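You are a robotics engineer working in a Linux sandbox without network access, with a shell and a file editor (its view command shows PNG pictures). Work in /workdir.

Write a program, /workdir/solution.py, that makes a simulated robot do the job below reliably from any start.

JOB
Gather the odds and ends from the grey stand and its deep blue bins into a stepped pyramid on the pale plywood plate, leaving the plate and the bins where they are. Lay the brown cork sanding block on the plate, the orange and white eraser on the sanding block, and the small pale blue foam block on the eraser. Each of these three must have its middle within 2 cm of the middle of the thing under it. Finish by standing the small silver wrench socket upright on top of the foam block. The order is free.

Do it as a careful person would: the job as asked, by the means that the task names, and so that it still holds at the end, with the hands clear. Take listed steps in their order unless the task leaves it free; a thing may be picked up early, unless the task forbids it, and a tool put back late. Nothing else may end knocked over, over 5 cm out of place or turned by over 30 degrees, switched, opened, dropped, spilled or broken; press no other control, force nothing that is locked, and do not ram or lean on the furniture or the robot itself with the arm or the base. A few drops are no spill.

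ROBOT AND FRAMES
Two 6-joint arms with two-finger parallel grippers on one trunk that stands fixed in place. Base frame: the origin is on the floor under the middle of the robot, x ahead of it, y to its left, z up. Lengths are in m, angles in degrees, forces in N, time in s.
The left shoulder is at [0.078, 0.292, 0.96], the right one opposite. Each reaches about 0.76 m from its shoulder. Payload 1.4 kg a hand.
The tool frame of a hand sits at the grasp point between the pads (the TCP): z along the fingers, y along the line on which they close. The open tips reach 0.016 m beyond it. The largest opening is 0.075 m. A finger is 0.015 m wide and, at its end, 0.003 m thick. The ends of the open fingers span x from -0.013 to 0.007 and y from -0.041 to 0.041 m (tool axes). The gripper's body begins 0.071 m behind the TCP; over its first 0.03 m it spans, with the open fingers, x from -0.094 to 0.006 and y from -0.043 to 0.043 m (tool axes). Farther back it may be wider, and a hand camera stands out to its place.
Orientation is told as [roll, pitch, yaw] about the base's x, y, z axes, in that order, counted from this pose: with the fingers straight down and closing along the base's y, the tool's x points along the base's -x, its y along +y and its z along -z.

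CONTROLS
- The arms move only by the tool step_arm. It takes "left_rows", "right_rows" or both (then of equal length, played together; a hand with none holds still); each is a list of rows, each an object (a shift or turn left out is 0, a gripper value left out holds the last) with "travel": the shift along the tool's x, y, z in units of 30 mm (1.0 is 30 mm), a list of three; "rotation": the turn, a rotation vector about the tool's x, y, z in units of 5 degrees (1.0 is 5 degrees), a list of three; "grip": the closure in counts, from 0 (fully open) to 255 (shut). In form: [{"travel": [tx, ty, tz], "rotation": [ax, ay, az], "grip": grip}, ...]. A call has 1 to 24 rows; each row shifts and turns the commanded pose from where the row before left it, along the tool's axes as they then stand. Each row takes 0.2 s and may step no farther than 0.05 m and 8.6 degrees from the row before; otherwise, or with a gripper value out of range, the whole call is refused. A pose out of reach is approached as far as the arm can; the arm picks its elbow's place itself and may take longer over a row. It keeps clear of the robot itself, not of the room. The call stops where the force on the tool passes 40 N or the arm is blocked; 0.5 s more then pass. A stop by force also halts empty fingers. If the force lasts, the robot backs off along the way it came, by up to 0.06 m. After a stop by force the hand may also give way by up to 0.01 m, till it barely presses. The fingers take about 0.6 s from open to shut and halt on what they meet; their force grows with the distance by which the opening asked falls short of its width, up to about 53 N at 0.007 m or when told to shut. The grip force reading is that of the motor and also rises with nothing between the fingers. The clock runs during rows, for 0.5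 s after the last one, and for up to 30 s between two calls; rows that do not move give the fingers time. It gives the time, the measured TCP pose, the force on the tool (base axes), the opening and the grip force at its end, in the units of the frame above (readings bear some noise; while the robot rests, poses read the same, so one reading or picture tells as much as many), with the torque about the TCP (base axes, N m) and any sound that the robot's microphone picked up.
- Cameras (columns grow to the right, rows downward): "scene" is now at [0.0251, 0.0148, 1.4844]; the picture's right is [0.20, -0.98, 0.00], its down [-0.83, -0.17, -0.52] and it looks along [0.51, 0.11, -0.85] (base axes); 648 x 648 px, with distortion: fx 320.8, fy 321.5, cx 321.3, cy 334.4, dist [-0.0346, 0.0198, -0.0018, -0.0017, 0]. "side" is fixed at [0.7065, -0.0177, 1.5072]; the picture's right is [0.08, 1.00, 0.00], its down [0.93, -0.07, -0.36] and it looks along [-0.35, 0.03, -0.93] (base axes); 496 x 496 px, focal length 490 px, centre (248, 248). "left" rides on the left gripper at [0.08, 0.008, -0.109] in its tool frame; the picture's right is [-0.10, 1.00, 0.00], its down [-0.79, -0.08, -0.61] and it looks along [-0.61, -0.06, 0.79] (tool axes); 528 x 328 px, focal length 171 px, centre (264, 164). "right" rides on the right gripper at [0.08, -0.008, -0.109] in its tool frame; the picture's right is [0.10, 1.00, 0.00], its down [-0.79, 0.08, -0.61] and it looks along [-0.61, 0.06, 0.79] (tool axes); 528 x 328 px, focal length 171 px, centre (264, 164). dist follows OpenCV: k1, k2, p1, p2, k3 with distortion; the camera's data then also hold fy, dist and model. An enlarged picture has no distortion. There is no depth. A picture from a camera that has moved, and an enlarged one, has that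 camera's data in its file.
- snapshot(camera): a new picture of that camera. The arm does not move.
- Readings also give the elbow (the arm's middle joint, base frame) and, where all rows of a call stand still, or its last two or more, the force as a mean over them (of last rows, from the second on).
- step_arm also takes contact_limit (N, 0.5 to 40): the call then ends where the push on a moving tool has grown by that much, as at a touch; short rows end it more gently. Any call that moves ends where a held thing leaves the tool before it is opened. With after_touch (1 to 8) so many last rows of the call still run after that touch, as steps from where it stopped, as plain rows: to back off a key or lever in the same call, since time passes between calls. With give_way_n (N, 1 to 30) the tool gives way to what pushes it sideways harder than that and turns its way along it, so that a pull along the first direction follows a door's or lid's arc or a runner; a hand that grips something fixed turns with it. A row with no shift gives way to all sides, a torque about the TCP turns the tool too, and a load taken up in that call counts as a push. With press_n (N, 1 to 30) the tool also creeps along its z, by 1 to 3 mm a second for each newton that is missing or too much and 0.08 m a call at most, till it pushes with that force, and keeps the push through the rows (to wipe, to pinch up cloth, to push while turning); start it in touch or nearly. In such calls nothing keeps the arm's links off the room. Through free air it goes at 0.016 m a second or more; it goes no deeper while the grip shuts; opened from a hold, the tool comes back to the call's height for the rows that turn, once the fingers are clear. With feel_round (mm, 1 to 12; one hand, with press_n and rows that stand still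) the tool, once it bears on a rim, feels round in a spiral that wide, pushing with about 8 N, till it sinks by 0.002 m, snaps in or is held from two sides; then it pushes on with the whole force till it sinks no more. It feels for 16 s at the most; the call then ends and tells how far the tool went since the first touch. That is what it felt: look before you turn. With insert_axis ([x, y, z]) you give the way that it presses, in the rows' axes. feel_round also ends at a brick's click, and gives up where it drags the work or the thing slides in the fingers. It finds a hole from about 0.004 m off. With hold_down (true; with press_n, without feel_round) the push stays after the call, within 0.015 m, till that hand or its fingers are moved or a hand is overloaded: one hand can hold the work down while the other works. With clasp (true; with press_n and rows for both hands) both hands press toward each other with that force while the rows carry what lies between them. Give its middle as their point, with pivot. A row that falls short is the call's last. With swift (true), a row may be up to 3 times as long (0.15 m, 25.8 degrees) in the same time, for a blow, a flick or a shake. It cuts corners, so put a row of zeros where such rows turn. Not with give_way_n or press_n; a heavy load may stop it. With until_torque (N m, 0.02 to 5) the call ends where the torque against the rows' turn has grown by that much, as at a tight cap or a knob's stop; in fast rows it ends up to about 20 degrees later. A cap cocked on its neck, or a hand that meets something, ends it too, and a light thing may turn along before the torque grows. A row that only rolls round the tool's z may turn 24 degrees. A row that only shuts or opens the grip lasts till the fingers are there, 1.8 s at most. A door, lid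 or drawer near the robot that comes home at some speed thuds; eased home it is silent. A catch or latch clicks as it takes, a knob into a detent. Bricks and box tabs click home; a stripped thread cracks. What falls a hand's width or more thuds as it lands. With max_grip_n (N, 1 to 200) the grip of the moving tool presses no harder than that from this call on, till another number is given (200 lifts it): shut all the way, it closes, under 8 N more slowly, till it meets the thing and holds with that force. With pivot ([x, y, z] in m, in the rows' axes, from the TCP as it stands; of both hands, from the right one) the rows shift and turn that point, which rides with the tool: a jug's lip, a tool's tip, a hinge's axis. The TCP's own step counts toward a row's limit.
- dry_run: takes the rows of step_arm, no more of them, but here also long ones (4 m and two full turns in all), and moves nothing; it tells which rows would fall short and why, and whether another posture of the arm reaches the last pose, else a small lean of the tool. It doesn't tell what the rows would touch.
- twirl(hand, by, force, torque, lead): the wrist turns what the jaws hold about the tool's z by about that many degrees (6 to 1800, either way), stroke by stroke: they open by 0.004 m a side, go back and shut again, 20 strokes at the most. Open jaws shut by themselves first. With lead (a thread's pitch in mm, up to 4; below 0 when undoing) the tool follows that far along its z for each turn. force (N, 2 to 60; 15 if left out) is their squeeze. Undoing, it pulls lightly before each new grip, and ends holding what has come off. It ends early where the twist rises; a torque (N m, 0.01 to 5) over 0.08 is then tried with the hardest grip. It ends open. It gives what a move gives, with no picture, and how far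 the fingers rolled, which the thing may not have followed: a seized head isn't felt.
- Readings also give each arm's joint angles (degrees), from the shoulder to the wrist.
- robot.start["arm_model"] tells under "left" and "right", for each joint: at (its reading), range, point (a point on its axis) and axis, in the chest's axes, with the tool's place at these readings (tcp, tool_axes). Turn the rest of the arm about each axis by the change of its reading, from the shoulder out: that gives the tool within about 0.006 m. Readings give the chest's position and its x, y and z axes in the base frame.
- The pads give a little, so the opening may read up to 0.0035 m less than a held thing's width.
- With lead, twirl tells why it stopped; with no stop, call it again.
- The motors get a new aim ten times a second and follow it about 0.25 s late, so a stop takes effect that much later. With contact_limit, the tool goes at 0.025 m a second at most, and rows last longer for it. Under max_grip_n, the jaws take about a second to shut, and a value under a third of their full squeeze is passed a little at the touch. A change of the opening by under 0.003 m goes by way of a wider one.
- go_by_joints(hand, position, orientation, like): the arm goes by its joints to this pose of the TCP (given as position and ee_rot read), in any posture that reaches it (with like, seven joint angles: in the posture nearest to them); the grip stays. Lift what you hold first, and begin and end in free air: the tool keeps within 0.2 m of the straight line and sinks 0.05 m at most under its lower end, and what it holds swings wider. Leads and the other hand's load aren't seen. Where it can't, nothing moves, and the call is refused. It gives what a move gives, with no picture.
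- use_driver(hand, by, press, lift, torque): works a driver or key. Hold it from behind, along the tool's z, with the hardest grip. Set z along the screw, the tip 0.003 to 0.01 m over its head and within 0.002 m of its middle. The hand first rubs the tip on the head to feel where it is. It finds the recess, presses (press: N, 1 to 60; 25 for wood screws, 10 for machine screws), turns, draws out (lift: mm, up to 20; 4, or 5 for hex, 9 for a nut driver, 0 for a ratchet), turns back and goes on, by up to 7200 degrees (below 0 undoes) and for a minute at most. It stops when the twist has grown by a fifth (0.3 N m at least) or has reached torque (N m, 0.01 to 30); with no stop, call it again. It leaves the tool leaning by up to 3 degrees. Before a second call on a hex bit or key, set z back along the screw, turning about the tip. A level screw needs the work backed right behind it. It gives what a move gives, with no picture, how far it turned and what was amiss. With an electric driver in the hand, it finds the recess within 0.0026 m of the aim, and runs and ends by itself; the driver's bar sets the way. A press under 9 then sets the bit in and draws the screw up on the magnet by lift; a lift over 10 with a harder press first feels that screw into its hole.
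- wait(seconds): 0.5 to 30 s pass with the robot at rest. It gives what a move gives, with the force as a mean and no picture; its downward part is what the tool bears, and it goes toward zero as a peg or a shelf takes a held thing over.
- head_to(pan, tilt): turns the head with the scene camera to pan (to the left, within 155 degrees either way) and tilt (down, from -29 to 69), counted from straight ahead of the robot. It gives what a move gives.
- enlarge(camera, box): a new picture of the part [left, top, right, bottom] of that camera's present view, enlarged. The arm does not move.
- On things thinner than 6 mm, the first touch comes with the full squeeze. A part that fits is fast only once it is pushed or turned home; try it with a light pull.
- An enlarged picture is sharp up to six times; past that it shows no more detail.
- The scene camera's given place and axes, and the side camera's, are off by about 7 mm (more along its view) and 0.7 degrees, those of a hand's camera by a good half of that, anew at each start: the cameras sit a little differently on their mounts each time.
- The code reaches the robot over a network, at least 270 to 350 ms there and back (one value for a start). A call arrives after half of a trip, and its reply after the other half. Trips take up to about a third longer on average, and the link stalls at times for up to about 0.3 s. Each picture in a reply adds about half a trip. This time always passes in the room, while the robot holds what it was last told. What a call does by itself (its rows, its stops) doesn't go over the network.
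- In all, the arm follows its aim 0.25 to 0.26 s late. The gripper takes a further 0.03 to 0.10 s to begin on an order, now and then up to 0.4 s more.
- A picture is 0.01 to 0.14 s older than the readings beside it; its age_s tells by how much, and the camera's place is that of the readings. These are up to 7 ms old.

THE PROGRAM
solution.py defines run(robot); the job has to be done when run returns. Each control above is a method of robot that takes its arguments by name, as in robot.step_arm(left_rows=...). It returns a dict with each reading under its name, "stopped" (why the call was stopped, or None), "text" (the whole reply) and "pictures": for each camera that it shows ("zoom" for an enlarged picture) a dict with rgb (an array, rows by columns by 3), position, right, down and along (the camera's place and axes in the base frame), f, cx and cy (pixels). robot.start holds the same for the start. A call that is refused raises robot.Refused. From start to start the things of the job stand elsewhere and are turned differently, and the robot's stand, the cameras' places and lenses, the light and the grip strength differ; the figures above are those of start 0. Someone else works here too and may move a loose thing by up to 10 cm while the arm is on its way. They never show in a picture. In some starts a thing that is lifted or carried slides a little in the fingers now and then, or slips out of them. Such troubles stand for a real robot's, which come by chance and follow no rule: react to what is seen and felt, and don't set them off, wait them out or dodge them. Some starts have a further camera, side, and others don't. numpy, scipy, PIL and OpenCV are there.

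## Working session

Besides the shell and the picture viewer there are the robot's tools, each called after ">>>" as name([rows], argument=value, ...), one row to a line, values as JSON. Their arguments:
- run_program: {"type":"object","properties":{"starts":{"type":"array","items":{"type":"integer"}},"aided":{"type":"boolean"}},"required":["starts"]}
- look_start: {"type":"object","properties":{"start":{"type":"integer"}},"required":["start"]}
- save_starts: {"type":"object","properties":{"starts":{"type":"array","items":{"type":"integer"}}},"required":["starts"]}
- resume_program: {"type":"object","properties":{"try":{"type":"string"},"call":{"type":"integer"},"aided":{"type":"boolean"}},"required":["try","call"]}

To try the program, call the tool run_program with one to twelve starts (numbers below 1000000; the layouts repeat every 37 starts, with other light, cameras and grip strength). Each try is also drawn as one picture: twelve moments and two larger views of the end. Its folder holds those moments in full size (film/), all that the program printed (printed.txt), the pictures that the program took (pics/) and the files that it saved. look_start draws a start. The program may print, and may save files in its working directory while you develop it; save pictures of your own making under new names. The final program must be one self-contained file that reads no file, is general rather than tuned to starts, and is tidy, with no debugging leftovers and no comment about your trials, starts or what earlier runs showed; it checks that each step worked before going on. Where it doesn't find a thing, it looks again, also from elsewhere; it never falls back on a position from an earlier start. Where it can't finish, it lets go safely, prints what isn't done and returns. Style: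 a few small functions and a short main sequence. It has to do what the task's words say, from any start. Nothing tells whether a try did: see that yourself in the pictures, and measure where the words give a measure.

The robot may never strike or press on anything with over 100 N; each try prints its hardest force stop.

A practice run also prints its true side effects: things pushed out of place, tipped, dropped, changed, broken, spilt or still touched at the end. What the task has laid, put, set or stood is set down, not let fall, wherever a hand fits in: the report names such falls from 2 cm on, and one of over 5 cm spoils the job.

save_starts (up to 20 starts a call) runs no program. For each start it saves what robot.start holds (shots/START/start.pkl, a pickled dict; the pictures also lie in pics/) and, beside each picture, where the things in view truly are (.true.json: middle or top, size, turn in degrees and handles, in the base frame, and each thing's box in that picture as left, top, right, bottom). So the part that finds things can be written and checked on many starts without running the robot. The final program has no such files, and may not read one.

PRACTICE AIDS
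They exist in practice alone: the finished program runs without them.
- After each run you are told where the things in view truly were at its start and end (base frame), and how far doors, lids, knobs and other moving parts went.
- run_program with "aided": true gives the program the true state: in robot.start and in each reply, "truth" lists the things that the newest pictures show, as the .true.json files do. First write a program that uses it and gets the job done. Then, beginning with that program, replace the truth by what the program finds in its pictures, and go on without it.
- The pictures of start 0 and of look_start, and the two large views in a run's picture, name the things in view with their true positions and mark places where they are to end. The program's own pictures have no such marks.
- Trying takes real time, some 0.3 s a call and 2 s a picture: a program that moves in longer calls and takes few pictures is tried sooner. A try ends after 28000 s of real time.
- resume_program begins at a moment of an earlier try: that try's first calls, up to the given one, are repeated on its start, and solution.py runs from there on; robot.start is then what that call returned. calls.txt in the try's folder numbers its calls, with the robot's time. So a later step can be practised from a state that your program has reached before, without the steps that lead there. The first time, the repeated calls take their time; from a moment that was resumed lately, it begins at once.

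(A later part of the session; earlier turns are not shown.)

```bash
cd /workdir && cat src/d_cell.py
```

```text
# ---------------------------------------------------------------- seeing the work

SIDES = np.array([np.eye(3), about(0, 180), about(0, 90), about(0, -90), about(1, 90), about(1, -90)])
RESTS = {"bin": [0], "plate": [0], "block": [0, 2], "eraser": [0, 2], "foam": [0, 2, 4], "socket": [0, 2]}
RESTING = spread(0.02, 0.0003, 0.2, 8.0)  # doubt about a thing just found lying flat
# How a held thing may have moved: slide, swing, doubts about shift, swing and skew, and how readily that is believed.
SEATS = [(0.0, 0.0, 0.0015, 0.04, 0.015, 0.13),  # not at all
         (0.0, 0.0, 0.0035, 0.03, 0.015, 0.03),  # shifted
         *[(0.006, swing, 0.0015, 0.04, 0.015, 0.0) for swing in (-0.16, 0.0, 0.16)],  # slid down and swung
         (0.003, 0.0, 0.006, 0.15, 0.12, -0.1),  # askew
         (0.016, 0.0, 0.0015, 0.08, 0.015, 0.0)]  # slid to the very tips, as only the smooth socket does


def rests_on(thing, support):
    return abs(thing.foot - support.top) < 0.004 and support.covers(thing.middle)


class Cell:
    """The robot and what it knows of the things on the stand."""

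    def __init__(self, robot):
        self.robot, self.belief = robot, Belief()
        self.head = Head(robot, self.belief)
        self.arms = [Arm(robot, hand, self.belief) for hand in ("left", "right")]
        self.things, self.bins, self.stand, self.lost_at = {}, [], None, []
        self.handled = set()  # kinds that may have fallen on another side

    def others(self, thing=None):
        return [other for other in [*self.things.values(), *self.bins] if other is not thing]

    def boxes(self, but=None, grow=0.0):
        return [box for other in [*self.others(), self.stand] if other not in (but, None) for box in other.boxes(grow)]

    def screens(self, thing):
        """The boxes that may hide a thing; what it lies on does not."""
        return [(pose, half) for pose, half in self.boxes(self.things.get(thing.kind, thing), 0.001)
                if pose[2, 3] + np.abs(pose[2, :3]) @ half > thing.foot + 0.006]

    def bounds(self):
        """Boxes for what hems the work in."""
        return placed(pose_of(), [BELOW, TRUNK]) + (placed(self.stand.pose, [RACK, WALL]) if self.stand else [])

    def enter(self, thing, covariance):
        self.belief.loosen(thing, covariance, keep=0.0)
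        if thing.kind == "bin":
            self.bins.append(thing)
        else:
            self.things[thing.kind] = thing

    def forget(self, thing):
        if thing.kind == "bin":
            self.bins.remove(thing)
        else:
            self.things.pop(thing.kind, None)

    def lose(self, thing):
        """Forgets a thing and notes where to look for it first."""
        self.forget(thing)
        spot = thing.middle
        for other in self.bins:
            if other.covers(thing.middle):
                self.belief.loosen(other, spread(0.006, 0.0003, 0.2, 2.0))
                spot = other.middle
        if all(length((spot - other)[:2]) > 0.06 for other in self.lost_at):
            self.lost_at.append(spot)

    def load_on(self, thing):
        return [other for other in self.things.values() if rests_on(other, thing)]

    def doubt_stack(self):
        """Allows for the things on the plate having been nudged, the uppermost and the narrow most of all."""
        for thing in self.others(self.things.get("plate")):
            if thing.kind != "bin" and thing.foot > STAND_TOP + 0.008:
                share = 1.0 if not self.load_on(thing) else 0.5 if thing.kind == "eraser" else 0.08
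                self.belief.loosen(thing, share * spread(0.004, 0.0002, 0.1, 4.0))

    def ground(self, kind, points):
        """The height of what a thing of this kind would lie on at these points."""
        height = np.full(points.shape[:-1], STAND_TOP)
        below = [] if kind == "bin" else self.bins + [self.things[k] for k in STACK[:STACK.index(kind)] if k in self.things]
        for other in below:
            top = STAND_TOP + BIN_FLOOR if other.kind == "bin" else other.top
            height = np.where(other.covers(points), np.maximum(height, top), height)
        return height


def is_good(found, least=1.0):
    return found.contrast > 0.3 * least and found.strength > 0.3 * least


def merit(found):
    return min(found.contrast, 1.0) + 2 * found.strength


def expectation(cell, source, thing):
    """How the thing's place in a camera's view depends on what is unknown, and the doubt about it."""
    offset = thing.middle - source.camera()[:3, 3]
    links = {part: -lever(offset) @ link for part, link in source.camera_errors().items()}
    links[thing] = np.eye(6)
    return links, cell.belief.doubt(links) + spread(0.0007, 0.0007, 0.3, 0.4)


def observe(cell, source, view, thing, least=1.0):
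    """Looks for a thing where it is believed to be and learns from it. Tells if it was there."""
    view.pose = source.camera()
    links, prior = expectation(cell, source, thing)
    found = fit(view, thing, cell.screens(thing), prior)
    if not is_good(found, least) or found.twist @ np.linalg.solve(prior, found.twist) > 40:
        return False
    cell.belief.update(links, prior, found)
    view.pose = source.camera()
    return True


def doubt_posture(cell, arm, view, thing):
    """Allows for a larger error of the arm where that fits the thing's edges clearly better."""
    links, prior = expectation(cell, arm, thing)
    extra = spread(0.005, 0.005, 2.0, 1.0)
    tight, loose = (fit(view, thing, cell.screens(thing), doubt)
                    for doubt in (prior, prior + links[arm.drift] @ extra @ links[arm.drift].T))
    if loose.contrast > 0.8 and loose.strength > max(0.55, tight.strength + (0.035 if thing.kind == "block" else 0.06)):
        cell.belief.loosen(arm.drift, extra)


def share_in_view(cell, view, thing, margin=0.004):
    """How much of the thing's own colour, and of its surroundings, shows even if the screens are a bit higher."""
    screens = [(raised(pose, margin), half) for pose, half in cell.screens(thing)]
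    return min(in_view(view, points, screens).mean() for points in thing.marks(view.eye, thing.pose, 0.001))


def likely_spots(cell, view, model, area):
    """Places in an area for the thing's middle at which the picture has its colour."""
    spacing = np.clip(0.2 * np.median(model.half), 0.002, 0.008)
    spots = grid(*(np.arange(low, high, spacing) for low, high in area.T), [0])
    spots = spots[cell.stand.covers(spots, 0.02)] if cell.stand else spots
    spots[:, 2] = cell.ground(model.kind, spots) + model.extent(UP)
    if model.kind == "socket":
        return socket_spots(cell, view, model, spots)
    near = cv2.dilate(np.nan_to_num(view.likeness(model.colour)[..., 0]), np.ones((9, 9)))
    return spots[sample(near, view.pixels(spots)) > 0.5]


def socket_spots(cell, view, model, spots):
    """The free spots that stand out most from a ring round them, but for those in a bin that is none of ours."""
    lift, rim, most = (model.half[2], 0.0088, 30) if model.colour == "hole" else (0.0, 0.028, 300)

    def ring(colour, radius, count):
        offsets = radius * about(2, np.arange(count) * 360 / count)[:, :, 0] + lift * UP
        return sample(view.likeness(colour), view.pixels(spots[:, None] + offsets))[..., 0]

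    def relief(count):
        middle = ring(model.colour, 0.0025, 4).mean(1, keepdims=True)
        return np.sort(middle - ring(model.colour, rim, count), 1)[:, 0 if lift else count // 3]

    spots = spots[relief(4) > 0.2]
    if not len(spots):
        return spots
    foreign = np.nan_to_num(ring("bin", 0.02, 12)).mean(1) > 0.4
    for other in cell.bins:
        foreign &= ~other.covers(spots, 0.05)
    free = distance_to(cell.boxes(), np.float32(spots + 0.003 * UP)) > 0.006
    scores = np.where(free & ~foreign & ~hidden_by(cell.boxes(), view.eye, spots + lift * UP), relief(12), 0)
    best = np.argsort(-scores)[:most]
    return spots[best[scores[best] > 0.2]]


def candidates(cell, view, kind, area, rest):
    """The poses within an area, resting on the side `rest`, that best match the picture's colours."""
    model = make_thing(kind, pose_of(axes=rest))
    spots = likely_spots(cell, view, model, area)
    if not len(spots):
        return []
    yaws = [0] if model.colour == "hole" else np.arange(0, 360 if kind == "eraser" else 180, 15)
    scores, centre = [], spots.mean(0)
    for yaw in yaws:
        marks = model.marks(view.eye, pose_of(centre, about(2, yaw) @ rest), 1.5 / view.scale(centre))
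        marks = [points[::len(points) // 36 + 1] - centre for points in marks]
        scores.append(view.contrast(model.colour, *(view.pixels(spots[:, None] + points) for points in marks)))
    best, poses = np.max(scores, 0), []
    for _ in range(6):
        index = np.argmax(best)
        if best[index] > 0.25:
            poses.append(pose_of(spots[index], about(2, yaws[np.argmax(scores, 0)[index]]) @ rest))
        best[length(spots - spots[index]) < min(model.half[1] + 0.005, 0.04)] = 0
    turns = {"bin": (0, 180), "glint": range(0, 180, 30)}.get(model.colour, [0])
    return [pose_of(pose[:3, 3], about(2, yaw) @ pose[:3, :3]) for pose in poses for yaw in turns]


def search(cell, view, kind, area):
    """What in an area may be a thing of this kind, the best first."""
    finds, rests = [], RESTS[kind] if kind in cell.handled else [0]
    for pose in [pose for rest in SIDES[rests] for pose in candidates(cell, view, kind, area, rest)]:
        thing = make_thing(kind, pose)
        for _ in range(2):
            found = fit(view, thing, cell.screens(thing), spread(0.006, 0.003, 0.5, 8.0))
            thing.correct(found.twist * (1, 1, 0, 0, 0, 1))
        thing.pose[2, 3] += cell.ground(kind, thing.middle) - thing.foot
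        taken = kind == "bin" and any(other.covers(thing.middle, 0.06) for other in cell.bins)
        if is_good(found) and not taken and (kind != "socket" or share_in_view(cell, view, thing) > 0.6):
            thing.merit = merit(found) - (0.22 if kind == "foam" else 0.06) * (abs(pose[2, 2]) < 0.5)
            finds.append(thing)
    return sorted(finds, key=lambda thing: -thing.merit)


def locate(cell, source, view, kind, area):
    """Finds a thing in a picture and takes it into the belief. Tells if it was found."""
    view.pose = source.camera()
    finds = search(cell, view, kind, area)
    for _ in range(3):
        if finds:
            best, spot = finds[:1], finds[0].middle
            finds = [other for other in finds if length(other.middle - spot) > 0.02]
            if max(SIZES[kind]) < 0.08:
                view = source.close_up(corners(around(spot, 0.06)))
                best = search(cell, view, kind, around(spot, 0.025))[:1]
            for thing in best:
                cell.enter(thing, RESTING)
                if observe(cell, source, view, thing, 1.45 if thing.colour == "hole" else 1.3):
                    return True
                cell.forget(thing)
    return False


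def locate_stand(cell, view):
    """The bins stand in a row along the stand, which tells where to look for its corner."""
    cell.stand = Stand(cell.bins)
    cell.belief.loosen(cell.stand, spread(0.035, 0.0003, 0.1, 2.0))
    observe(cell, cell.head, view, cell.stand, 0.7)


def corners(area):
    return grid(*area.T, [STAND_TOP])


def around(point, reach):
    return point[:2] + np.array([[-reach], [reach]])


def refit_held(arm, view):
    """Finds how the held thing now sits between the fingers."""
    down, fits = -arm.pose()[2, :3] * (1, 0, 1), []
    for slide, swing, play, sway, skew, bonus in SEATS if arm.held.kind == "socket" else SEATS[:-1]:
        thing = make_thing(arm.held.kind, nudged(arm.held.pose, np.r_[slide * down, 0, swing, 0]))
        doubts = np.array([play, 0.0005, play, skew, sway, skew])
        found = fit(view, thing, [], np.diag(doubts ** 2))
        if is_good(found, 1.3):
            score = found.strength + 0.3 * min(found.contrast, 1) + bonus - 0.01 * length(found.twist / doubts) ** 2
            fits.append((score, nudged(thing.pose, found.twist)))
    if fits:
        arm.held.pose = max(fits, key=lambda item: item[0])[1]


def has_moved(cell, arm, view, thing):
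    """Whether the picture shows the thing clearly better somewhere else."""
    here = fit(view, thing, cell.screens(thing), expectation(cell, arm, thing)[1])
    if merit(here) > 2.1:
        if length(here.twist[:2]) > 0.03:
            cell.belief.loosen(thing, spread(0.04, 0.0, 0.0, 3.0))  # lest the arm be blamed for the whole shift
        return False
    return any(length(other.middle - thing.middle) > 0.03 and other.merit > max(1.94, merit(here) + 0.34)
               for other in search(cell, view, thing.kind, around(thing.middle, 0.11)))


def is_amiss(cell, source, view, thing):
    """Whether a thing that was not made out is truly gone from its place, or only half hidden."""
    share = share_in_view(cell, view, thing, 0.01)
    if share > 0.6:
        cell.belief.loosen(thing, spread(0.008, 0.001, 1.0, 8.0))
        return not observe(cell, source, view, thing, 1.2)
    return share > 0.3 and colour_fit(view, thing, cell.screens(thing), spread(0.002, 0.002, 0.5, 2.0))[1] < 0.25


def look(cell, arm, wanted=None):
    """Takes a hand camera picture and learns from all it shows. The wanted thing must not be amiss."""
    picture = cell.robot.snapshot(camera=arm.hand)["pictures"][arm.hand]
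    view = arm.view(picture, cell.things["plate"].middle if "plate" in cell.things else WORK_AREA.mean(0))
    if arm.held:
        refit_held(arm, view)
    arm.hide_load(view)
    if wanted and wanted.kind in ("block", "eraser", "foam") and share_in_view(cell, view, wanted) > 0.4:
        doubt_posture(cell, arm, view, wanted)
        if not cell.load_on(wanted) and has_moved(cell, arm, view, wanted):
            cell.lose(wanted)
            raise Trouble(f"the {wanted.kind} has been moved")
    seen, unseen = [], []
    for thing in sorted(cell.others(), key=lambda other: (other is not wanted, other.kind == "bin", length(other.middle - view.eye))):
        if view.scale(thing.middle) > 400 and share_in_view(cell, view, thing) > 0.25:
            least = 1.0 if thing is wanted else 1.75 if thing.kind == "eraser" else 1.3
            (seen if observe(cell, arm, view, thing, least) else unseen).append(thing)
    if wanted in unseen and is_amiss(cell, arm, view, wanted):
        for thing in sorted(unseen, key=lambda other: -other.top):
            if thing is wanted or (thing.kind != "bin" and not cell.load_on(thing) and is_amiss(cell, arm, view, thing)):
                cell.lose(thing)
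        if not seen and (wanted.kind == "plate" or len(unseen) > 2):
            arm.forget_errors()
        raise Trouble(f"the {wanted.kind} is not where it was")
    return view
```

```bash
cd /workdir && cat src/e_plan.py
```

```text
# ---------------------------------------------------------------- planning

Grip = namedtuple("Grip", "pose contact forward width cost")
Plan = namedtuple("Plan", "cost arm opening grasp release")  # the tool in the thing's frame; the thing at its goal
NO_PLAN = Plan(np.inf, None, None, None, None)
GRIP_FORCE = {"block": 50, "eraser": 25, "foam": 20, "socket": 30}


def points_along(*path):
    return np.vstack([np.linspace(a, b, int(length(np.subtract(b, a)) / 0.005) + 2) for a, b in zip(path, path[1:])])


@functools.lru_cache(maxsize=32)
def finger_points(opening):
    """Points on the long inner edges of the fingers, which sweep in as they close."""
    return np.vstack([points_along(*edge[1:]) for finger in Fingers(opening, pose_of()).corners for edge in finger[::2]])


@functools.lru_cache(maxsize=32)
def hand_points(arm, opening):
    """Points on the edges of fingers, body, motor and camera in the tool frame."""
    parts = [arm.mount[:3, 3] + (0.007, 0, -0.017) + 0.012 * grid(*[(-1, 0, 1)] * 3) @ arm.mount[:3, :3].T,
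             points_along((-0.014, 0, -0.121), (0.08, 0, -0.121)), points_along((-0.09, 0, -0.09), (-0.09, 0, -0.125))]
    for (inner, back, tip, front), side in zip(Fingers(opening, pose_of()).corners, (1, -1)):
        parts += [points_along(*back), points_along(*front), points_along(back[4], front[4]),
                  points_along(inner[0], tip[0]), inner[1:2], tip[1:2],
                  points_along(back[5] * (1, 0, 1), back[5]), points_along(front[5] * (1, 0, 1), front[5]),
                  points_along((-0.094, side * 0.043, -0.095), (0.006, side * 0.043, -0.095)),
                  points_along((-0.044, side * 0.031, -0.095), (-0.044, side * 0.031, -0.2))]
    return np.vstack(parts)


def obstacles(cell, but=None):
    return cell.boxes(but) + cell.bounds()


def yaw_of(axes):
    """The heading of the x axis or, if that stands steeply, of the y axis."""
    return np.degrees(np.arctan2(*axes[1::-1, 0 if abs(axes[2, 0]) < 0.7 else 1]))


def crowding(poses, points, boxes):
    """Cost of coming near boxes: the fingertips need 3 mm, the rest of the hand 14 mm."""
    wanted = np.float32(np.interp(-points[:, 2], (-0.012, 0.045), (0.003, 0.014)))
    room = (distance_to(boxes, np.float32(apply(poses, points))) / wanted).reshape(len(poses), -1).min(1)
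    return np.where(room > 0.1, 10 * (1 - np.minimum(room, 1)) ** 2, np.inf)


def strain(arm, poses):
    """Cost of working near the arm's limits, at these poses and on the way down to them."""
    cost, steep = np.full(poses.shape[:-2], np.inf), poses[..., 2, 2] < -0.45
    margin = np.minimum(arm.margin(poses[steep]), arm.margin(raised(poses[steep], 0.13)) + 3)
    swing = length(poses[steep][:, :3, 1] - arm.pose()[:3, 1])
    cost[steep] = np.where(margin > 0, 3 * ramp(margin, 16, 0) ** 2 + 0.15 * swing + arm.dread(poses[steep]), np.inf)
    return cost


def blind_way(cell, arm, thing, poses):
    """How much of the way down to these poses a bin's wall hides the thing from the hand's camera."""
    walls = [box for other in cell.bins if other.covers(thing.middle, 0.1) for box in other.boxes()]
    eyes = (poses @ arm.mount)[..., None, :3, 3] + np.outer(np.arange(0.01, 0.16, 0.02), UP)
    return 0.02 * hidden_by(walls, thing.middle, eyes.reshape(-1, 3)).reshape(eyes.shape[:-1]).sum(-1)


def grip_places(thing, reach):
    """How far from its middle a thing of this half length may be gripped, and the costs."""
    play = reach - 0.011
    shifts = np.linspace(-play, play, 2 * int(play / 0.0095) + 1) if play > 0.0095 else [0.0]
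    end = {0.006 - reach: 2.5} if thing.kind in ("eraser", "foam") else {}
    return {**{shift: (shift / 0.035) ** 2 for shift in shifts}, **end}


def grips_on(thing):
    """Ways to hold a thing squarely as it lies."""
    upright = thing.kind == "socket" and abs(thing.pose[2, 2]) > 0.7
    for heading in about(2, np.arange(0, 360, 15) if upright else yaw_of(thing.pose) + np.arange(0, 360, 90)):
        forward, width = heading[:, 0], 2 * thing.extent(heading[:, 1])
        places = grip_places(thing, thing.extent(forward)) if width < WIDEST - 0.008 else {}
        for pitch, (shift, cost) in itertools.product(range(-44, 57, 4), places.items()):
            axes, slope = heading @ about(1, -pitch) @ FINGERS_DOWN, np.radians(pitch)
            sunk = (grip_depth(thing) - 0.008 * abs(np.sin(slope))) / 2
            contact = np.r_[(thing.middle + shift * forward)[:2], thing.top - sunk]
            pad = np.array([-0.003, 0, 0.016]) - np.array([0.1, 0, 1]) * sunk / np.cos(slope)
            yield Grip(pose_of(contact - axes @ pad, axes), contact, forward, width, cost + (pitch / (25 if upright else 45)) ** 2)


def grip_depth(thing):
    return 0.65 * (thing.top - thing.foot) + 0.001


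def leaning_grasps(thing, grip, opening):
    """The grip rolled, turned or made shallower, as beside a wall; the closing fingers square the thing."""
    roll, yaw, lift = grid(np.arange(-18, 19, 3), (-24, -16, -8, -4, 0, 4, 8, 16, 24), (0, 0.005)).T
    slant, depth = np.abs(np.sin(np.radians(roll))) / 2, grip_depth(thing)
    lift += np.maximum(0, opening * slant - (thing.top - thing.foot - depth - 0.001))
    bite = depth - lift - grip.width * slant
    leans = about(2, yaw) @ turn(np.radians(roll)[:, None] * grip.forward)
    poses = pose_of(grip.contact + lift[:, None] * UP, leans) @ pose_of(-grip.contact) @ grip.pose
    costs = (roll / 10) ** 2 + (yaw / 13) ** 2 + 100 * lift + 4 * ramp(bite, 0.007, 0.003) ** 2
    return poses[bite > 0.003], costs[bite > 0.003]


def openings_for(width):
    """How far the fingers may open round a thing, and the cost of leaving it little room."""
    return {min(WIDEST, width + 2 * play): cost for play, cost in ((0.0045, 1.0), (0.007, 0.4), (0.015, 0.0))}


class Goal:
    """Where a thing is to be set down: in the middle of another thing, or at a spot on the stand."""

    def __init__(self, support=None, base=None, spot=None):
        self.support, self.base, self.spot = support, base, spot

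    @property
    def middle(self):
        """The middle of the support, drawn inward where that overhangs the base on which it lies."""
        if not self.base:
            return self.support.middle if self.support else self.spot
        offset = (self.support.middle - self.base.middle) @ self.base.pose[:3, :3]
        safe = np.maximum(self.base.half - 0.011, 0)
        overhang = np.clip(offset - np.clip(offset, -safe, safe), -0.006, 0.006)
        return self.support.middle - self.base.pose[:3, :3] @ overhang / 2

    @property
    def level(self):
        return self.support.top if self.support else STAND_TOP

    def pose(self, kind, axes):
        """The thing's pose there for axes relative to the support."""
        axes = about(2, yaw_of(self.support.pose) if self.support else 0) @ axes
        foot = np.r_[self.middle[:2], self.level]
        return pose_of(foot + np.multiply.outer(np.abs(axes[..., 2, :]) @ SIZES[kind] / 2, UP), axes)

    def turns(self, kind):
        """The ways in which the thing may lie there, and their costs: flat and in line is best."""
        sides, yaws = SIDES[:2 if self.support else RESTS[kind][-1] + 2], np.arange(0, 360, 15)
        askew = np.abs(np.sin(np.radians(yaws))) * (0.0 if kind == "socket" or not self.support else 0.8)
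        costs = askew[:, None] + np.array([0.0, 2.0, 6.0, 6.0, 6.0, 6.0])[:len(sides)]
        return (about(2, yaws)[:, None] @ sides).reshape(-1, 3, 3), costs.ravel()


def cheapest(poses, costs, *shapes):
    """Cost and index of the best pose, counting the worst crowding of the shapes, each (points, boxes)."""
    best, order = (np.inf, 0), np.argsort(costs)
    for batch in np.split(order, (8, 32, 96)):
        batch = batch[costs[batch] < best[0]]
        if len(batch):
            best = min(best, *zip(costs[batch] + np.max([crowding(poses[batch], *shape) for shape in shapes], 0), batch))
    return best


def releasing(kind, goal, axes, holds):
    """Tool poses that set a thing down with the tool at `holds` in its frame, and its fall if the tips stick out."""
    poses = goal.pose(kind, axes) @ holds
    tips = apply(poses, grid(FINGER[0, 1:3], (-0.02, 0.02), FINGER[:1, 0]))
    falls = np.maximum(goal.level + 0.002 - tips[..., 2].min(-1), 0)
    return raised(poses, falls[..., None]), falls


def release_options(arm, kind, goal, holds):
    """Tool poses for all the ways in which the thing may lie at the goal, and their costs."""
    axes, costs = goal.turns(kind)
    poses, falls = releasing(kind, goal, axes, holds[..., None, :, :])
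    return poses, costs + strain(arm, poses) + np.where(falls < 0.015, 600 * falls, np.inf)


class Planner:
    """Finds how one of these arms can take a thing, as it now lies, to a goal in one grip."""

    def __init__(self, cell, thing, arms):
        self.thing, self.arms, self.grips = thing, arms, list(grips_on(thing))
        self.to_thing = np.linalg.inv(thing.pose)
        self.holds = self.to_thing @ np.array([grip.pose for grip in self.grips])
        self.everything, self.others = obstacles(cell), obstacles(cell, thing)
        self.cell, self.grasps = cell, {}

    def grasp(self, arm, k, opening):
        """Cost and pose of the best way to get the fingers round the thing for a grip."""
        if (arm, k, opening) not in self.grasps:
            poses, costs = leaning_grasps(self.thing, self.grips[k], opening)
            costs += strain(arm, poses) + (blind_way(self.cell, arm, self.thing, poses) / 0.11) ** 2
            cost, index = cheapest(poses, costs, (hand_points(arm, opening), self.everything),
                                   (finger_points(self.grips[k].width), self.others))
            self.grasps[arm, k, opening] = cost, self.to_thing @ poses[index]
        return self.grasps[arm, k, opening]

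    def easiest(self, limit):
        """The least cost of gripping the thing at all, if that is under the limit."""
        for arm, (k, grip) in itertools.product(self.arms, sorted(enumerate(self.grips), key=lambda item: item[1].cost)):
            for opening, tight in openings_for(grip.width).items():
                if grip.cost + tight < limit:
                    limit = min(limit, grip.cost + tight + self.grasp(arm, k, opening)[0])
        return limit

    def plan(self, goal):
        best, options = NO_PLAN, []
        for arm in self.arms:
            releases, costs = release_options(arm, self.thing.kind, goal, self.holds)
            options += [(grip.cost + tight + costs[k], arm, k, opening, releases[k])
                        for k, grip in enumerate(self.grips) for opening, tight in openings_for(grip.width).items()]
        for costs, arm, k, opening, releases in sorted(options, key=lambda option: option[0].min()):
            if costs.min() >= best.cost:
                break
            cost, grasp = self.grasp(arm, k, opening)
            if cost + costs.min() < best.cost:
                cost, index = cheapest(releases, cost + costs, (hand_points(arm, opening), self.others),
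                                       (finger_points(self.grips[k].width), self.others))
                if cost < best.cost:
                    best = Plan(cost, arm, opening, grasp, goal.pose(self.thing.kind, goal.turns(self.thing.kind)[0][index]))
        return best


def free_spots(cell, thing, near):
    """Goals on clear parts of the stand, those near a point first."""
    spots = apply(cell.stand.pose, grid(*(np.arange(-reach, reach, 0.01) for reach in cell.stand.half[:2] - 0.07), [0]))
    spots[:, 2] = STAND_TOP
    spots = spots[distance_to(cell.boxes(thing, 0.02), np.float32(spots)) > thing.half.max()]
    spots = spots[cell.ground("plate", spots) == STAND_TOP]
    while len(spots):
        spot = spots[np.argmin(length(spots - near))]
        spots = spots[length(spots - spot) > 0.06]
        yield Goal(spot=spot)


def plan_route(cell, planner, goal):
    """The first leg of the best way to the goal: straight there or, to grip anew, by way of the stand."""
    thing, plan = planner.thing, planner.plan(goal) if goal else NO_PLAN
    cost, route = plan.cost, (plan, goal)
    for count, stop in enumerate(free_spots(cell, thing, cell.things["plate"].middle) if cost > 4.5 else ()):
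        if count >= (8 if cost < np.inf else 20):
            break
        first = planner.plan(stop)
        if first.cost + 1.5 < cost:
            with supposing(thing, first.release):
                total = first.cost + 1.5 + (Planner(cell, thing, cell.arms).plan(goal).cost if goal else 0.0)
            if total < cost:
                cost, route = total, (first, stop)
    return route


@contextlib.contextmanager
def supposing(thing, pose):
    lying, thing.pose = thing.pose, pose
    yield
    thing.pose = lying


def room_round(cell, thing, pose):
    """How far the thing at this pose is from the others, and from the walls of the bin that it is in."""
    points = np.float32(apply(pose, grid((-1, 1), (-1, 1), (-1, 1)) * thing.half))
    rooms = [distance_to(cell.boxes(thing), points)]
    for other in cell.bins:
        outside = distance_to([(other.pose, other.half + UP)], points)
        rooms.append(-outside - BIN_WALL if other.covers(thing.middle) else outside)
    return np.min(rooms)


def pushes_on(cell, thing):
    """Straight pushes with a fingertip that does not slide: its start, its end, and where the thing ends."""
    inertia = (np.sum(thing.half ** 2) - thing.extent(UP) ** 2) / 3.5
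    least = min(0.003, room_round(cell, thing, thing.pose) - 0.002)
    for yaw, along, slant in grid(yaw_of(thing.pose) + np.arange(0, 360, 90), np.linspace(-0.8, 0.8, 5), (-35, -18, 0, 18, 35)):
        (inward, sideways, _), step = about(2, yaw).T, 0.005 * about(2, yaw + slant)[:, 0]
        point = thing.middle - inward * thing.extent(inward) + along * sideways * thing.extent(sideways)
        pose, start = thing.pose, point - 0.012 * inward
        for count in range(1, 15):
            offset = point - pose[:3, 3]
            spin = np.degrees(np.cross(offset, step)[2] / (inertia + offset @ offset))
            pose, point, slant = pose_of(point + step, about(2, spin)) @ pose_of(-point) @ pose, point + step, slant - spin
            if abs(slant) > 45 or room_round(cell, thing, pose) < max(least, 0.001):
                break
            if count >= 5 and count % 3 == 2:
                yield start, point - 1.2 * step, pose


def awkwardness(cell, thing, pose):
    """A rough cost for gripping the thing at this pose: how near it is to others, how askew in a bin."""
    askew = sum(np.sin(2 * np.radians(yaw_of(pose) - yaw_of(other.pose))) ** 2 for other in cell.bins if other.covers(pose[:3, 3]))
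    return 6 * ramp(room_round(cell, thing, pose), 0.04, 0.0) ** 2 + 2 * askew


def pushing_poses(cell, thing, arm, start, end):
    """Cost and tool poses, from start to end, of the best way to lead the shut fingertips along a push."""
    yaw, pitch, roll = grid(np.arange(0, 360, 15), np.arange(-36, 49, 12), np.arange(-30, 31, 6)).T
    axes = about(2, yaw + yaw_of(cell.bins[0].pose)) @ about(0, roll) @ about(1, -pitch) @ FINGERS_DOWN
    height = thing.foot + 0.003 + np.abs(axes[:, 2, :2]) @ (0.0075, 0.004)
    tips = np.linspace(start, end, 3) * (1, 1, 0) + height[:, None, None] * UP
    poses = pose_of(tips - (axes @ (-0.0025, 0, 0.016))[:, None], axes[:, None])
    costs, points = (pitch / 45) ** 2 + (roll / 30) ** 2 + strain(arm, poses).max(1), hand_points(arm, 0.0)
    usable = np.isfinite(costs)
    if usable.any():
        costs[usable] += crowding(poses[usable, 0], points, thing.boxes())
    cost, index = cheapest(poses, costs, (points, obstacles(cell, thing)))
    return cost, poses[index]


def plan_push(cell, thing, limit):
    """An arm and its poses in the thing's frame for a push after which a grip costs less than the limit."""
    pushes = sorted(((awkwardness(cell, thing, push[2]) + 10 * length(push[1] - push[0]), *push)
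                     for push in pushes_on(cell, thing)), key=lambda push: push[0])
    best, tried = None, []
    for rough, start, end, pose in pushes[:200]:
        if len(tried) > 8 or rough > limit:
            break
        if any(length(twist_between(pose, other) * (1, 1, 0, 0, 0, 0.03)) < 0.018 for other in tried):
            continue
        cost, poses, arm = min(((*pushing_poses(cell, thing, arm, start, end), arm) for arm in cell.arms), key=lambda way: way[0])
        if cost / 2 < limit:
            tried.append(pose)
            with supposing(thing, pose):
                total = cost / 2 + Planner(cell, thing, cell.arms).easiest(limit - cost / 2)
            if total < limit - 0.01:
                best, limit = (arm, np.linalg.inv(thing.pose) @ poses), total
    return best
```

```bash
cd /workdir && cat src/f_work.py; cat tail.py; cat build.sh
```

```text
# ---------------------------------------------------------------- moving things

def swept_points(arm):
    """Points of the hand and of what it holds, in the tool frame."""
    load = apply(arm.held.pose, grid(*[np.linspace(-1, 1, 5)] * 3) * arm.held.half) if arm.held else np.zeros((0, 3))
    return np.vstack([hand_points(arm, arm.opening), load])


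def is_clear(cell, arm, poses, gap=0.025):
    points = np.float32(apply(poses, swept_points(arm)))
    return (points[..., 2].min() > STAND_TOP + gap and distance_to(cell.boxes(), points).min() > gap
            and distance_to(cell.bounds(), points).min() > 0)


def best_slant(cell, arm, pose):
    """The drift that leaves the hand most room from bins and furniture on its way up from a pose."""
    slants = grid(*[np.linspace(-0.15, 0.15, 7)] * 2, [0])
    poses = raised(pose, np.arange(0.04, 0.17, 0.015)[:, None], slants[:, None])
    walls = [box for other in [*cell.bins, cell.stand] if other for box in other.boxes()] + cell.bounds()[1:]
    room = distance_to(walls, np.float32(apply(poses, swept_points(arm))))
    costs = (ramp(room.min(2), 0.025, -0.005) ** 2 + ramp(arm.margin(poses), 5, 0)).sum(1)
    return slants[np.argmin(costs + 0.5 * length(slants))]


def way_up(cell, arm, pose, least, gap=0.025):
    """Poses from this one up to where the hand is well clear of everything."""
    lifts = np.arange(0, 0.25, 0.005)
    poses = raised(pose, lifts[:, None], best_slant(cell, arm, pose))
    last = next((k for k, lift in enumerate(lifts) if lift >= least and is_clear(cell, arm, poses[k], gap)), len(lifts))
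    return poses[:last + 1]


def hovering(cell, arm, pose, least=0.06, gap=0.025):
    return way_up(cell, arm, pose, least, gap)[-1]


def is_near(arm, pose):
    """Whether the hand is about over or under a pose, and turned like it."""
    way = twist_between(arm.pose(), pose)
    return length(way[:2]) < 0.008 and length(way[3:]) < 0.1


def back_off(cell, arm, least=0.0):
    path = way_up(cell, arm, arm.pose(), least)
    if len(path) > 2:
        arm.follow(arm.angles_for(path[1:]), 0.015)


def travel(cell, arm, goal):
    """By the joints to a pose in free air, no higher on the way than need be."""
    start = arm.pose()
    for level in np.arange(min(start[2, 3], goal[2, 3]), 1.1, 0.02):
        up, over = (raised(pose, max(0.0, level - pose[2, 3])) for pose in (start, goal))
        sweep = np.linspace(arm.angles_for(up), arm.angles_for(over), 30)
        if is_clear(cell, arm, arm.pose_at(sweep[1:]), 0.02):
            return arm.follow(np.vstack([arm.angles_for(straight(start, up)), sweep, arm.angles_for(straight(over, goal))]))
    raise Trouble(f"the {arm.hand} arm has no clear way")


def park(cell, arm):
    """Out of the head camera's view and the other arm's way."""
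    goal = pose_of((0.34, 0.3 * arm.side, 1.08), about(1, -40) @ FINGERS_DOWN)
    if length((arm.pose() - goal)[:3, 3]) > 0.04:
        back_off(cell, arm)
        travel(cell, arm, goal)


def descend(cell, arm, target, stops):
    """Down toward target() in stages, each (height above it, the thing that must be in view there)."""
    slant = best_slant(cell, arm, target())
    for height, wanted in stops:
        if arm.pose()[2, 3] > target()[2, 3] + height + 0.012:
            arm.move(raised(target(), height, slant))
            look(cell, arm, wanted)
        arm.settle(raised(target(), min(height, arm.pose()[2, 3] - target()[2, 3]), slant), 0.001 + 0.03 * height)


def make_way(cell, arm):
    park(cell, cell.arms[arm is cell.arms[0]])
    back_off(cell, arm)


def push(cell, thing, arm, poses):
    """Leads the shut fingertips through these poses, given in the thing's frame, to move it into the open."""
    make_way(cell, arm)
    arm.grip(0.0, 10)
    travel(cell, arm, hovering(cell, arm, thing.pose @ poses[0], gap=0.039))
    look(cell, arm, thing)
    descend(cell, arm, lambda: thing.pose @ poses[0], [(0.07, thing), (0.025, thing)])
    start, _, end = thing.pose @ poses
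    cell.lose(thing)
    cell.handled.add(thing.kind)
    for pose in (start, end, straight(end, start, 8)[1]):
        arm.move(pose, 0.006, free=False)
    back_off(cell, arm)


def hover_to_grip(cell, thing, plan, goal):
    """Brings the hand over the thing, looks, and plans again. Gives None if it is harder to get at than it seemed."""
    arm = plan.arm
    make_way(cell, arm)
    for gap, last in ((0.039, False), (0.025, False), (0.025, True)):
        if abs(arm.opening - plan.opening) > 0.003:
            arm.grip(plan.opening)
        least = np.clip(blind_way(cell, arm, thing, thing.pose @ plan.grasp) + 0.02, 0.06, 0.15)
        travel(cell, arm, hovering(cell, arm, thing.pose @ plan.grasp, least, gap))
        look(cell, arm, thing)
        limit, plan = plan.cost + 3, plan if last else Planner(cell, thing, [arm]).plan(goal)
        if plan.cost > limit:
            return None
        if is_near(arm, hovering(cell, arm, thing.pose @ plan.grasp, least)) and abs(arm.opening - plan.opening) < 0.003:
            break
    return plan


def close_on(arm, thing):
    """Shuts the fingers, which centre and square the thing. If they stay wider than it is, it sits askew."""
    arm.grip(0.0, GRIP_FORCE[thing.kind])
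    pose, up = np.linalg.inv(arm.pose()) @ thing.pose, arm.pose()[2, :3]
    face = np.sign(pose[1, :3]) * (np.abs(pose[1, :3]) == np.abs(pose[1, :3]).max())
    if thing.kind == "socket" and not face[2]:
        face = unit(pose[1, :3] * (1, 1, 0))
    excess = arm.opening - 2 * thing.extent(thing.pose[:3, :3] @ face)
    if abs(excess) > 0.006:
        raise Trouble(f"the fingers did not close on the {thing.kind}")
    squaring = np.cross(pose[:3, :3] @ face, (0, 1, 0))
    axes = turn(squaring if excess < 0.0005 else up * (squaring @ up)) @ pose[:3, :3]
    arm.held = make_thing(thing.kind, pose_of(pose[:3, 3] * (1, 0, 1), axes))


def check_hold(arm):
    if arm.has_lost_load():
        kind, arm.held = arm.held.kind, None
        raise Trouble(f"the {kind} has slipped out of the fingers")


def pick(cell, thing, plan):
    arm = plan.arm

    def target():
        return thing.pose @ plan.grasp

    descend(cell, arm, target, [(0.06, thing), (grip_depth(thing) + 0.011, thing)])
    cell.handled.add(thing.kind)
    arm.move(target(), 0.01, free=False)
    look(cell, arm, thing)
    arm.settle(target(), 0.0025, free=False)
    if length((arm.pose() - target())[:3, 3]) > 0.007:
        raise Trouble(f"the fingers did not get round the {thing.kind}")
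    cell.forget(thing)
    close_on(arm, thing)
    back_off(cell, arm, 0.03)


def hover_to_release(cell, arm, goal):
    """Carries the held thing over the goal and looks. Gives how it is to lie and how far to open."""
    kind, width = arm.held.kind, arm.opening
    for attempt in range(3):
        poses, costs = release_options(arm, kind, goal, np.linalg.inv(arm.held.pose))
        boxes = obstacles(cell)
        cost, index, opening = min(
            (*cheapest(poses, costs + tight, (hand_points(arm, opening), boxes), (finger_points(width), boxes)), opening)
            for opening, tight in openings_for(width).items())
        if not np.isfinite(cost):
            return None
        over = hovering(cell, arm, poses[index], 0.045)
        if attempt and is_near(arm, over):
            break
        travel(cell, arm, over)
        check_hold(arm)
        look(cell, arm, goal.support)
    return goal.turns(kind)[0][index], opening


def touch_down(arm, pose):
    """Lowers the load onto its support; anew, and less deep, if pressing has made the soft arm swerve."""
    height = -0.001 if arm.held.kind == "socket" else 0.0005
    for again in (True, True, False):
        arm.move(raised(pose, height), 0.005, free=False)
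        miss = (arm.pose() - pose)[:3, 3]
        if not again or length(miss[:2]) < 0.004 + 0.3 * (arm.held.half.max() - 0.0175):
            break
        height = np.clip(miss[2], height, 0.004)
        arm.move(raised(arm.pose(), 0.008))
        arm.settle(raised(pose, height + 0.007), 0.0015)


def set_down(cell, arm, goal):
    """Sets the held thing down at the goal or, where this grip does not allow it, on the stand."""
    make_way(cell, arm)
    cell.doubt_stack()
    for goal in itertools.chain([goal] if goal else [], free_spots(cell, arm.held, arm.pose()[:3, 3])):
        choice = hover_to_release(cell, arm, goal)
        if choice:
            break
    else:
        raise Trouble(f"there is no room to set the {arm.held.kind} down")
    thing, (axes, opening) = arm.held, choice

    def target():
        return releasing(thing.kind, goal, axes, np.linalg.inv(thing.pose))[0]

    descend(cell, arm, target, [(0.045, goal.support), (0.01, None)])
    check_hold(arm)
    touch_down(arm, target())
    lying = goal.pose(thing.kind, axes)
    lying[:2, 3] = (arm.pose() @ thing.pose)[:2, 3]
    arm.grip(opening)
    arm.held, thing.pose = None, lying
    cell.enter(thing, spread(0.001, 0.0004, 0.4, 2.0) if goal.support else spread(0.004, 0.0004, 0.4, 4.0))
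    cell.doubt_stack()
    back_off(cell, arm, 0.05)
    look(cell, arm, thing)


# ---------------------------------------------------------------- the job

def missing(cell):
    known = list(cell.things) + [arm.held.kind for arm in cell.arms if arm.held]
    return ["bin"] * (2 - len(cell.bins)) + [kind for kind in STACK if kind not in known]


def viewpoint(cell, arm, spot):
    """Cost and tool pose of this hand's best view down on a spot, ahead of its fingers."""
    yaw, pitch = grid(np.arange(0, 360, 15), (-15, 0, 15, 30)).T
    axes, spot = about(2, yaw) @ about(1, -pitch) @ FINGERS_DOWN, np.r_[spot[:2], STAND_TOP + 0.01]
    eyes = spot - 0.31 * axes @ arm.mount[:3, :3] @ about(0, 22)[:, 2]
    poses, ring = pose_of(eyes - axes @ arm.mount[:3, 3], axes), spot + 0.06 * about(2, np.arange(0, 360, 30))[:, :, 0]
    hidden = np.array([hidden_by(cell.boxes(), eye, ring).mean() for eye in eyes])
    costs = ((pitch + 15) / 30) ** 2 + 10 * hidden + np.where(arm.margin(poses) > 5, 3 * bool(arm.held), np.inf)
    costs += 0.3 * length(twist_between(arm.pose(), poses) * (4, 4, 4, 1, 1, 1)) + arm.dread(poses)
    cost, index = cheapest(poses, costs, (swept_points(arm), obstacles(cell)))
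    return cost, poses[index]


def inspect(cell, spot):
    """Searches round a spot with a hand camera."""
    cost, pose, arm = min(((*viewpoint(cell, arm, spot), arm) for arm in cell.arms), key=lambda way: way[0])
    if cost < np.inf:
        make_way(cell, arm)
        travel(cell, arm, hovering(cell, arm, pose, 0.0))
        view = look(cell, arm)
        for kind in missing(cell):
            locate(cell, arm, view, kind, around(spot, 0.15))


def survey(cell):
    """Finds whatever is not known: where it was last, else with the head camera, else in the bins and all over."""
    while cell.lost_at and missing(cell):
        inspect(cell, cell.lost_at.pop(0))
    cell.lost_at.clear()
    if missing(cell) or not cell.stand:
        for arm in cell.arms:
            park(cell, arm)
        view = cell.head.close_up(corners(WORK_AREA))
        for kind in missing(cell):
            locate(cell, cell.head, view, kind, WORK_AREA)
        if not cell.stand and "bin" not in missing(cell):
            locate_stand(cell, view)
    for spot in [other.middle for other in cell.bins] + list(grid((0.4, 0.62), (0.1, -0.1, -0.3))):
        if missing(cell):
            inspect(cell, spot)
    cell.handled.update(missing(cell))
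    return bool(cell.stand) and not missing(cell)


def is_stacked(cell, kind):
    """Whether it lies flat, safely and centred on the thing that belongs under it."""
    thing, support = cell.things.get(kind), cell.things.get(STACK[STACK.index(kind) - 1])
    return bool(thing and support and rests_on(thing, support) and support.covers(thing.middle, -0.004)
                and length((thing.middle - support.middle)[:2]) < 0.017 and abs(thing.pose[2, 2]) > 0.95)


def not_done(cell):
    return [kind for kind in STACK[1:] if not is_stacked(cell, kind)]


def next_move(cell):
    """The kind to move next and its goal; None for a thing that only has to get out of the way."""
    kind = not_done(cell)[0]
    goal = Goal(*[cell.things[lower] for lower in STACK[:STACK.index(kind)]][:-3:-1])
    for arm in cell.arms:
        if arm.held:
            return arm.held.kind, goal if arm.held.kind == kind else None
    pile = [goal.support, cell.things[kind]]
    for upper in STACK[STACK.index(kind) + 1:]:
        pile += [cell.things[upper]] * any(rests_on(cell.things[upper], lower) for lower in pile)
    return (kind, goal) if len(pile) == 2 else (pile[-1].kind, None)


def fetch(cell, thing, goal):
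    """Picks a thing up, or first pushes it into the open. Gives the goal to which the grip can take it."""
    planner = Planner(cell, thing, cell.arms)
    (plan, goal), cost = plan_route(cell, planner, goal), planner.easiest(15)
    way = plan_push(cell, thing, cost - 1.5) if cost > 6.5 else None
    if way:
        return push(cell, thing, *way)
    if plan is NO_PLAN:
        cell.lose(thing)
        raise Trouble(f"no hand can take the {thing.kind} where it belongs")
    try:
        plan = hover_to_grip(cell, thing, plan, goal)
        if plan:
            pick(cell, thing, plan)
    except Trouble:
        cell.lose(thing)
        if not plan.arm.held:
            plan.arm.snags.append(thing.pose @ plan.grasp)
        raise
    return goal


def move_next(cell):
    kind, goal = next_move(cell)
    if kind in cell.things:
        goal = fetch(cell, cell.things[kind], goal)
    for arm in cell.arms:
        if arm.held:
            set_down(cell, arm, goal)


def final_check(cell):
    """With both hands clear, the head camera must see the whole stack."""
    for arm in cell.arms:
        park(cell, arm)
    view = cell.head.close_up(corners(around(cell.things["plate"].middle, 0.1)))
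    unseen = [thing for thing in map(cell.things.get, STACK) if not observe(cell, cell.head, view, thing, 0.8)]
    for thing in unseen[::-1]:
        if not cell.load_on(thing) and is_amiss(cell, cell.head, view, thing):
            cell.lose(thing)
    return not not_done(cell)


def recover(cell):
    """After trouble: open empty hands a little and lift both clear."""
    for arm in cell.arms:
        try:
            if arm.held:
                check_hold(arm)
        except Trouble as trouble:
            print(trouble)
        try:
            if arm.shut and not arm.held:
                arm.grip(min(arm.opening + 0.02, WIDEST))
            back_off(cell, arm)
        except Trouble as trouble:
            print(trouble)


def let_go(cell):
    """Sets down whatever is still held and takes both hands away."""
    for arm in cell.arms * 3:
        try:
            if arm.held:
                set_down(cell, arm, None)
            park(cell, arm)
        except (Trouble, cell.robot.Refused) as trouble:
            print(trouble)
            recover(cell)


def run(robot):
    cell = Cell(robot)
    for _ in range(20):
        try:
            if not any(survey(cell) for _ in range(3)):
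                print("Not found:", ", ".join(missing(cell)))
                break
            if not_done(cell):
                move_next(cell)
            elif final_check(cell):
                print("The stack stands.")
                return
        except (Trouble, robot.Refused, ValueError) as trouble:
            print(trouble)
            recover(cell)
    let_go(cell)
    print("Not stacked:", ", ".join(not_done(cell)))


# ---- debug tail
import pickle as _pk, sys as _sys, types as _ty, io as _io, time as _time, traceback as _tb
_G = globals()
_m = _ty.ModuleType('solmod'); _sys.modules['solmod'] = _m
for _k, _v in list(_G.items()):
    if isinstance(_v, type) and _v.__module__ == Thing.__module__ or _k in ('Thing', 'Fit', 'Plan'):
        setattr(_m, _k, _v)
for _v in list(vars(_m).values()):
    if isinstance(_v, type): _v.__module__ = 'solmod'
_NM = {'plywood hatch blank':'plate','sanding block':'block','eraser':'eraser','foam offcut':'foam','wrench socket':'socket','tubing bin':'bin0','spares bin':'bin1'}
class _S: calls=[]; t=0; truth={}; cell=None; log=None; n=0; states={}; fits=[]; view=None
np.set_printoptions(precision=1, suppress=True, linewidth=220)
def _log(*a): print(f'[{_S.n:3d} {_S.t:5.1f}]', *a, file=_S.log, flush=True)
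class _P(_pk.Pickler):
    def persistent_id(s, o):
        if isinstance(o, _Robot): return 'robot'
        if isinstance(o, np.ndarray) and o.shape == (648, 648, 3): return 'rgb'
def _state():
    b = _io.BytesIO(); _P(b).dump(_S.cell); return b.getvalue()
class _Robot:
    def __init__(s, r): s._r = r; s.start = r.start; s.Refused = r.Refused; s._keep('start', {}, r.start)
    def _keep(s, name, k, r):
        _S.t = r.get('t', _S.t)
        for t in r.get('truth') or []:
            if t['name'] in _NM:
                o = _S.truth.get(_NM[t['name']])
                if o and length(np.subtract(o['centre'], t['centre'])) > 0.002 and _NM[t['name']] not in [a.held.kind for a in _S.cell.arms if a.held]:
                    _log('   TRUTH moved', _NM[t['name']], np.subtract(t['centre'], o['centre']) * 1000, 'tilt', t.get('tilt'))
                _S.truth[_NM[t['name']]] = t
        c = {a: b for a, b in r.items() if a != 'pictures'}
        c['pictures'] = {n: {**p, 'rgb': cv2.imencode('.png', np.ascontiguousarray(p['rgb']))[1]} for n, p in (r.get('pictures') or {}).items()}
        _S.calls.append((name, k, c, _state() if _S.cell and c['pictures'] else None))
        if r.get('stopped'): _log('   STOPPED', r['stopped'])
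        if 'thud' in r.get('text', ''): _log('   THUD')
    def __getattr__(s, name):
        def f(**k):
            r = getattr(s._r, name)(**k); _S.n += 1; s._keep(name, k, r); return r
        return f
def _wrap(owner, name):
    def deco(w):
        old = owner[name] if isinstance(owner, dict) else getattr(owner, name)
        new = lambda *a, **k: w(old, *a, **k)
        owner.__setitem__(name, new) if isinstance(owner, dict) else setattr(owner, name, new)
    return deco
@_wrap(Cell, '__init__')
def _(old, c, r): old(c, r); _S.cell = c
@_wrap(_G, 'fit')
def _(old, view, thing, boxes, prior):
    f = old(view, thing, boxes, prior); _S.view = view
    P = thing.outline(view.eye, nudged(thing.pose, f.twist))[0]
    P = P[~hidden_by(boxes, view.eye, P.mean(1)) & (((P - view.eye) @ view.pose[:3, 2]).min(1) > .02)]
    _S.fits.append((_S.n, thing.kind, f.contrast, f.strength, f.twist @ np.linalg.solve(prior, f.twist), f.twist, view.pixels(P), is_good(f, 1.3)))
    return f
def _fs(k): return ' '.join(f'{x[1][:3]}:{x[2]:.2f}/{x[3]:.2f}/{x[4]:.0f}' for x in _S.fits[k:][:13])
@_wrap(_G, 'look')
def _(old, cell, arm, wanted=None):
    k = len(_S.fits); p = arm.pose(); w = wanted.middle.copy() if wanted else 0; h = arm.held.pose.copy() if arm.held else None
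    try: return old(cell, arm, wanted)
    finally:
        rel = ((wanted.middle - w if wanted else 0) - (arm.pose() - p)[:3, 3]) * 1000
        e = twist_between(h, arm.held.pose) if arm.held else None
        _log('  look', arm.hand[0], f'z{p[2,3]:.3f}', 'jump', rel, '' if e is None else f'held {e[[0,2]]*1000} {np.degrees(e[4]):.1f}', _fs(k))
@_wrap(_G, 'observe')
def _(old, cell, source, view, thing, least=1.0):
    k = len(_S.fits); r = old(cell, source, view, thing, least)
    if source is cell.head:
        t = _S.truth.get(thing.kind)
        _log('  head', r, _fs(k), thing.middle * 1000, (thing.middle - t['centre']) * 1000 if t else '')
    return r
@_wrap(Arm, 'follow')
def _(old, arm, path, pace=0.03, free=True):
    d = length((arm.pose_at(path[-1]) - arm.pose())[:3, 3])
    try: old(arm, path, pace, free)
    finally: _log('    move', arm.hand[0], f'{d*1000:.0f}', 'miss', (arm.pose() - arm.pose_at(path[-1]))[:3, 3] * 1000)
@_wrap(Arm, 'grip')
def _(old, arm, opening, force=200):
    try: old(arm, opening, force)
    finally:
        t = _S.truth.get(arm.held.kind) if arm.held else None
        _log('    grip', f'{opening:.4f} -> {arm.opening:.4f}', ((arm.pose() @ arm.held.pose)[:3, 3] - t['centre']) * 1000 if t else '')
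def _desc(P):
    yaw = np.degrees(np.arctan2(-P[0,1], P[1,1])); R = about(2, -yaw) @ P[:3,:3]
    return f'y{yaw:.0f} p{np.degrees(np.arctan2(R[0,2],-R[2,2])):.0f} r{np.degrees(np.arcsin(P[2,1])):.0f}'
@_wrap(_G, 'hover_to_grip')
def _(old, cell, thing, plan, goal):
    _log('PICK', thing.kind, plan.arm.hand, f'{plan.cost:.1f}', _desc(thing.pose @ plan.grasp), 'to', goal.support.kind if goal.support else goal.spot * 1000)
    p = old(cell, thing, plan, goal); _log(' plan', *((f'{p.cost:.1f} w{p.opening*1000:.0f}', _desc(thing.pose @ p.grasp), p.grasp[:3, 3] * 1000) if p else ('HARDER',))); return p
@_wrap(_G, 'set_down')
def _(old, cell, arm, goal):
    k = arm.held.kind; _log('PLACE', k); old(cell, arm, goal)
    if goal and goal.support:
        t, u = _S.truth.get(k), _S.truth.get(goal.support.kind)
        _log('PLACED', k, 'believed', (cell.things[k].middle - goal.support.middle) * 1000, 'true', np.subtract(t['centre'], u['centre']) * 1000 if t and u else '')
@_wrap(_G, 'push')
def _(old, cell, thing, arm, poses):
    W = thing.pose @ poses; _log('PUSH', thing.kind, arm.hand, _desc(W[0]), (W[0, :3, 3] - thing.middle) * 1000, (W[2] - W[0])[:3, 3] * 1000); old(cell, thing, arm, poses)
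@_wrap(_G, 'inspect')
def _(old, cell, spot): _log('INSPECT', spot * 1000, missing(cell)); old(cell, spot)
@_wrap(_G, 'locate')
def _(old, cell, source, view, kind, area):
    r = old(cell, source, view, kind, area)
    if source is not cell.head:
        t, u = _S.truth.get(kind), cell.things.get(kind)
        _log('  locate', kind, r, _fs(len(_S.fits) - 1), *((u.middle * 1000, f'yaw{yaw_of(u.pose):.0f}') if u else ()), *(((u.middle - t['centre']) * 1000, t.get('yaw')) if t and u else ()))
    return r
@_wrap(_G, 'recover')
def _(old, cell):
    _log('TROUBLE', _sys.exc_info()[1])
    if not isinstance(_sys.exc_info()[1], Trouble): _log('CRASH', _tb.format_exc())
    old(cell)
@_wrap(Belief, 'loosen')
def _(old, b, part, covariance, keep=1.0):
    if _sys._getframe(2).f_code.co_name == 'doubt_posture': _log('   LOOSENED')
    old(b, part, covariance, keep)
_run = run
def run(robot):
    _S.log = open('trace.txt', 'w'); _S.calls = []; _S.fits = []; _S.n = 0; _S.cell = None; _S.truth = {}
    try: _run(_Robot(robot))
    except Exception: _log('CRASH', _tb.format_exc()); raise
    finally: _pk.dump((_S.calls, _S.fits), open('log.pkl', 'wb')); _log('END')
#!/bin/bash
cd /workdir; cat src/*.py > solution.py; [ "$1" = final ] || cat tail.py >> solution.py; python -c "import solution" && wc -l solution.py
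```

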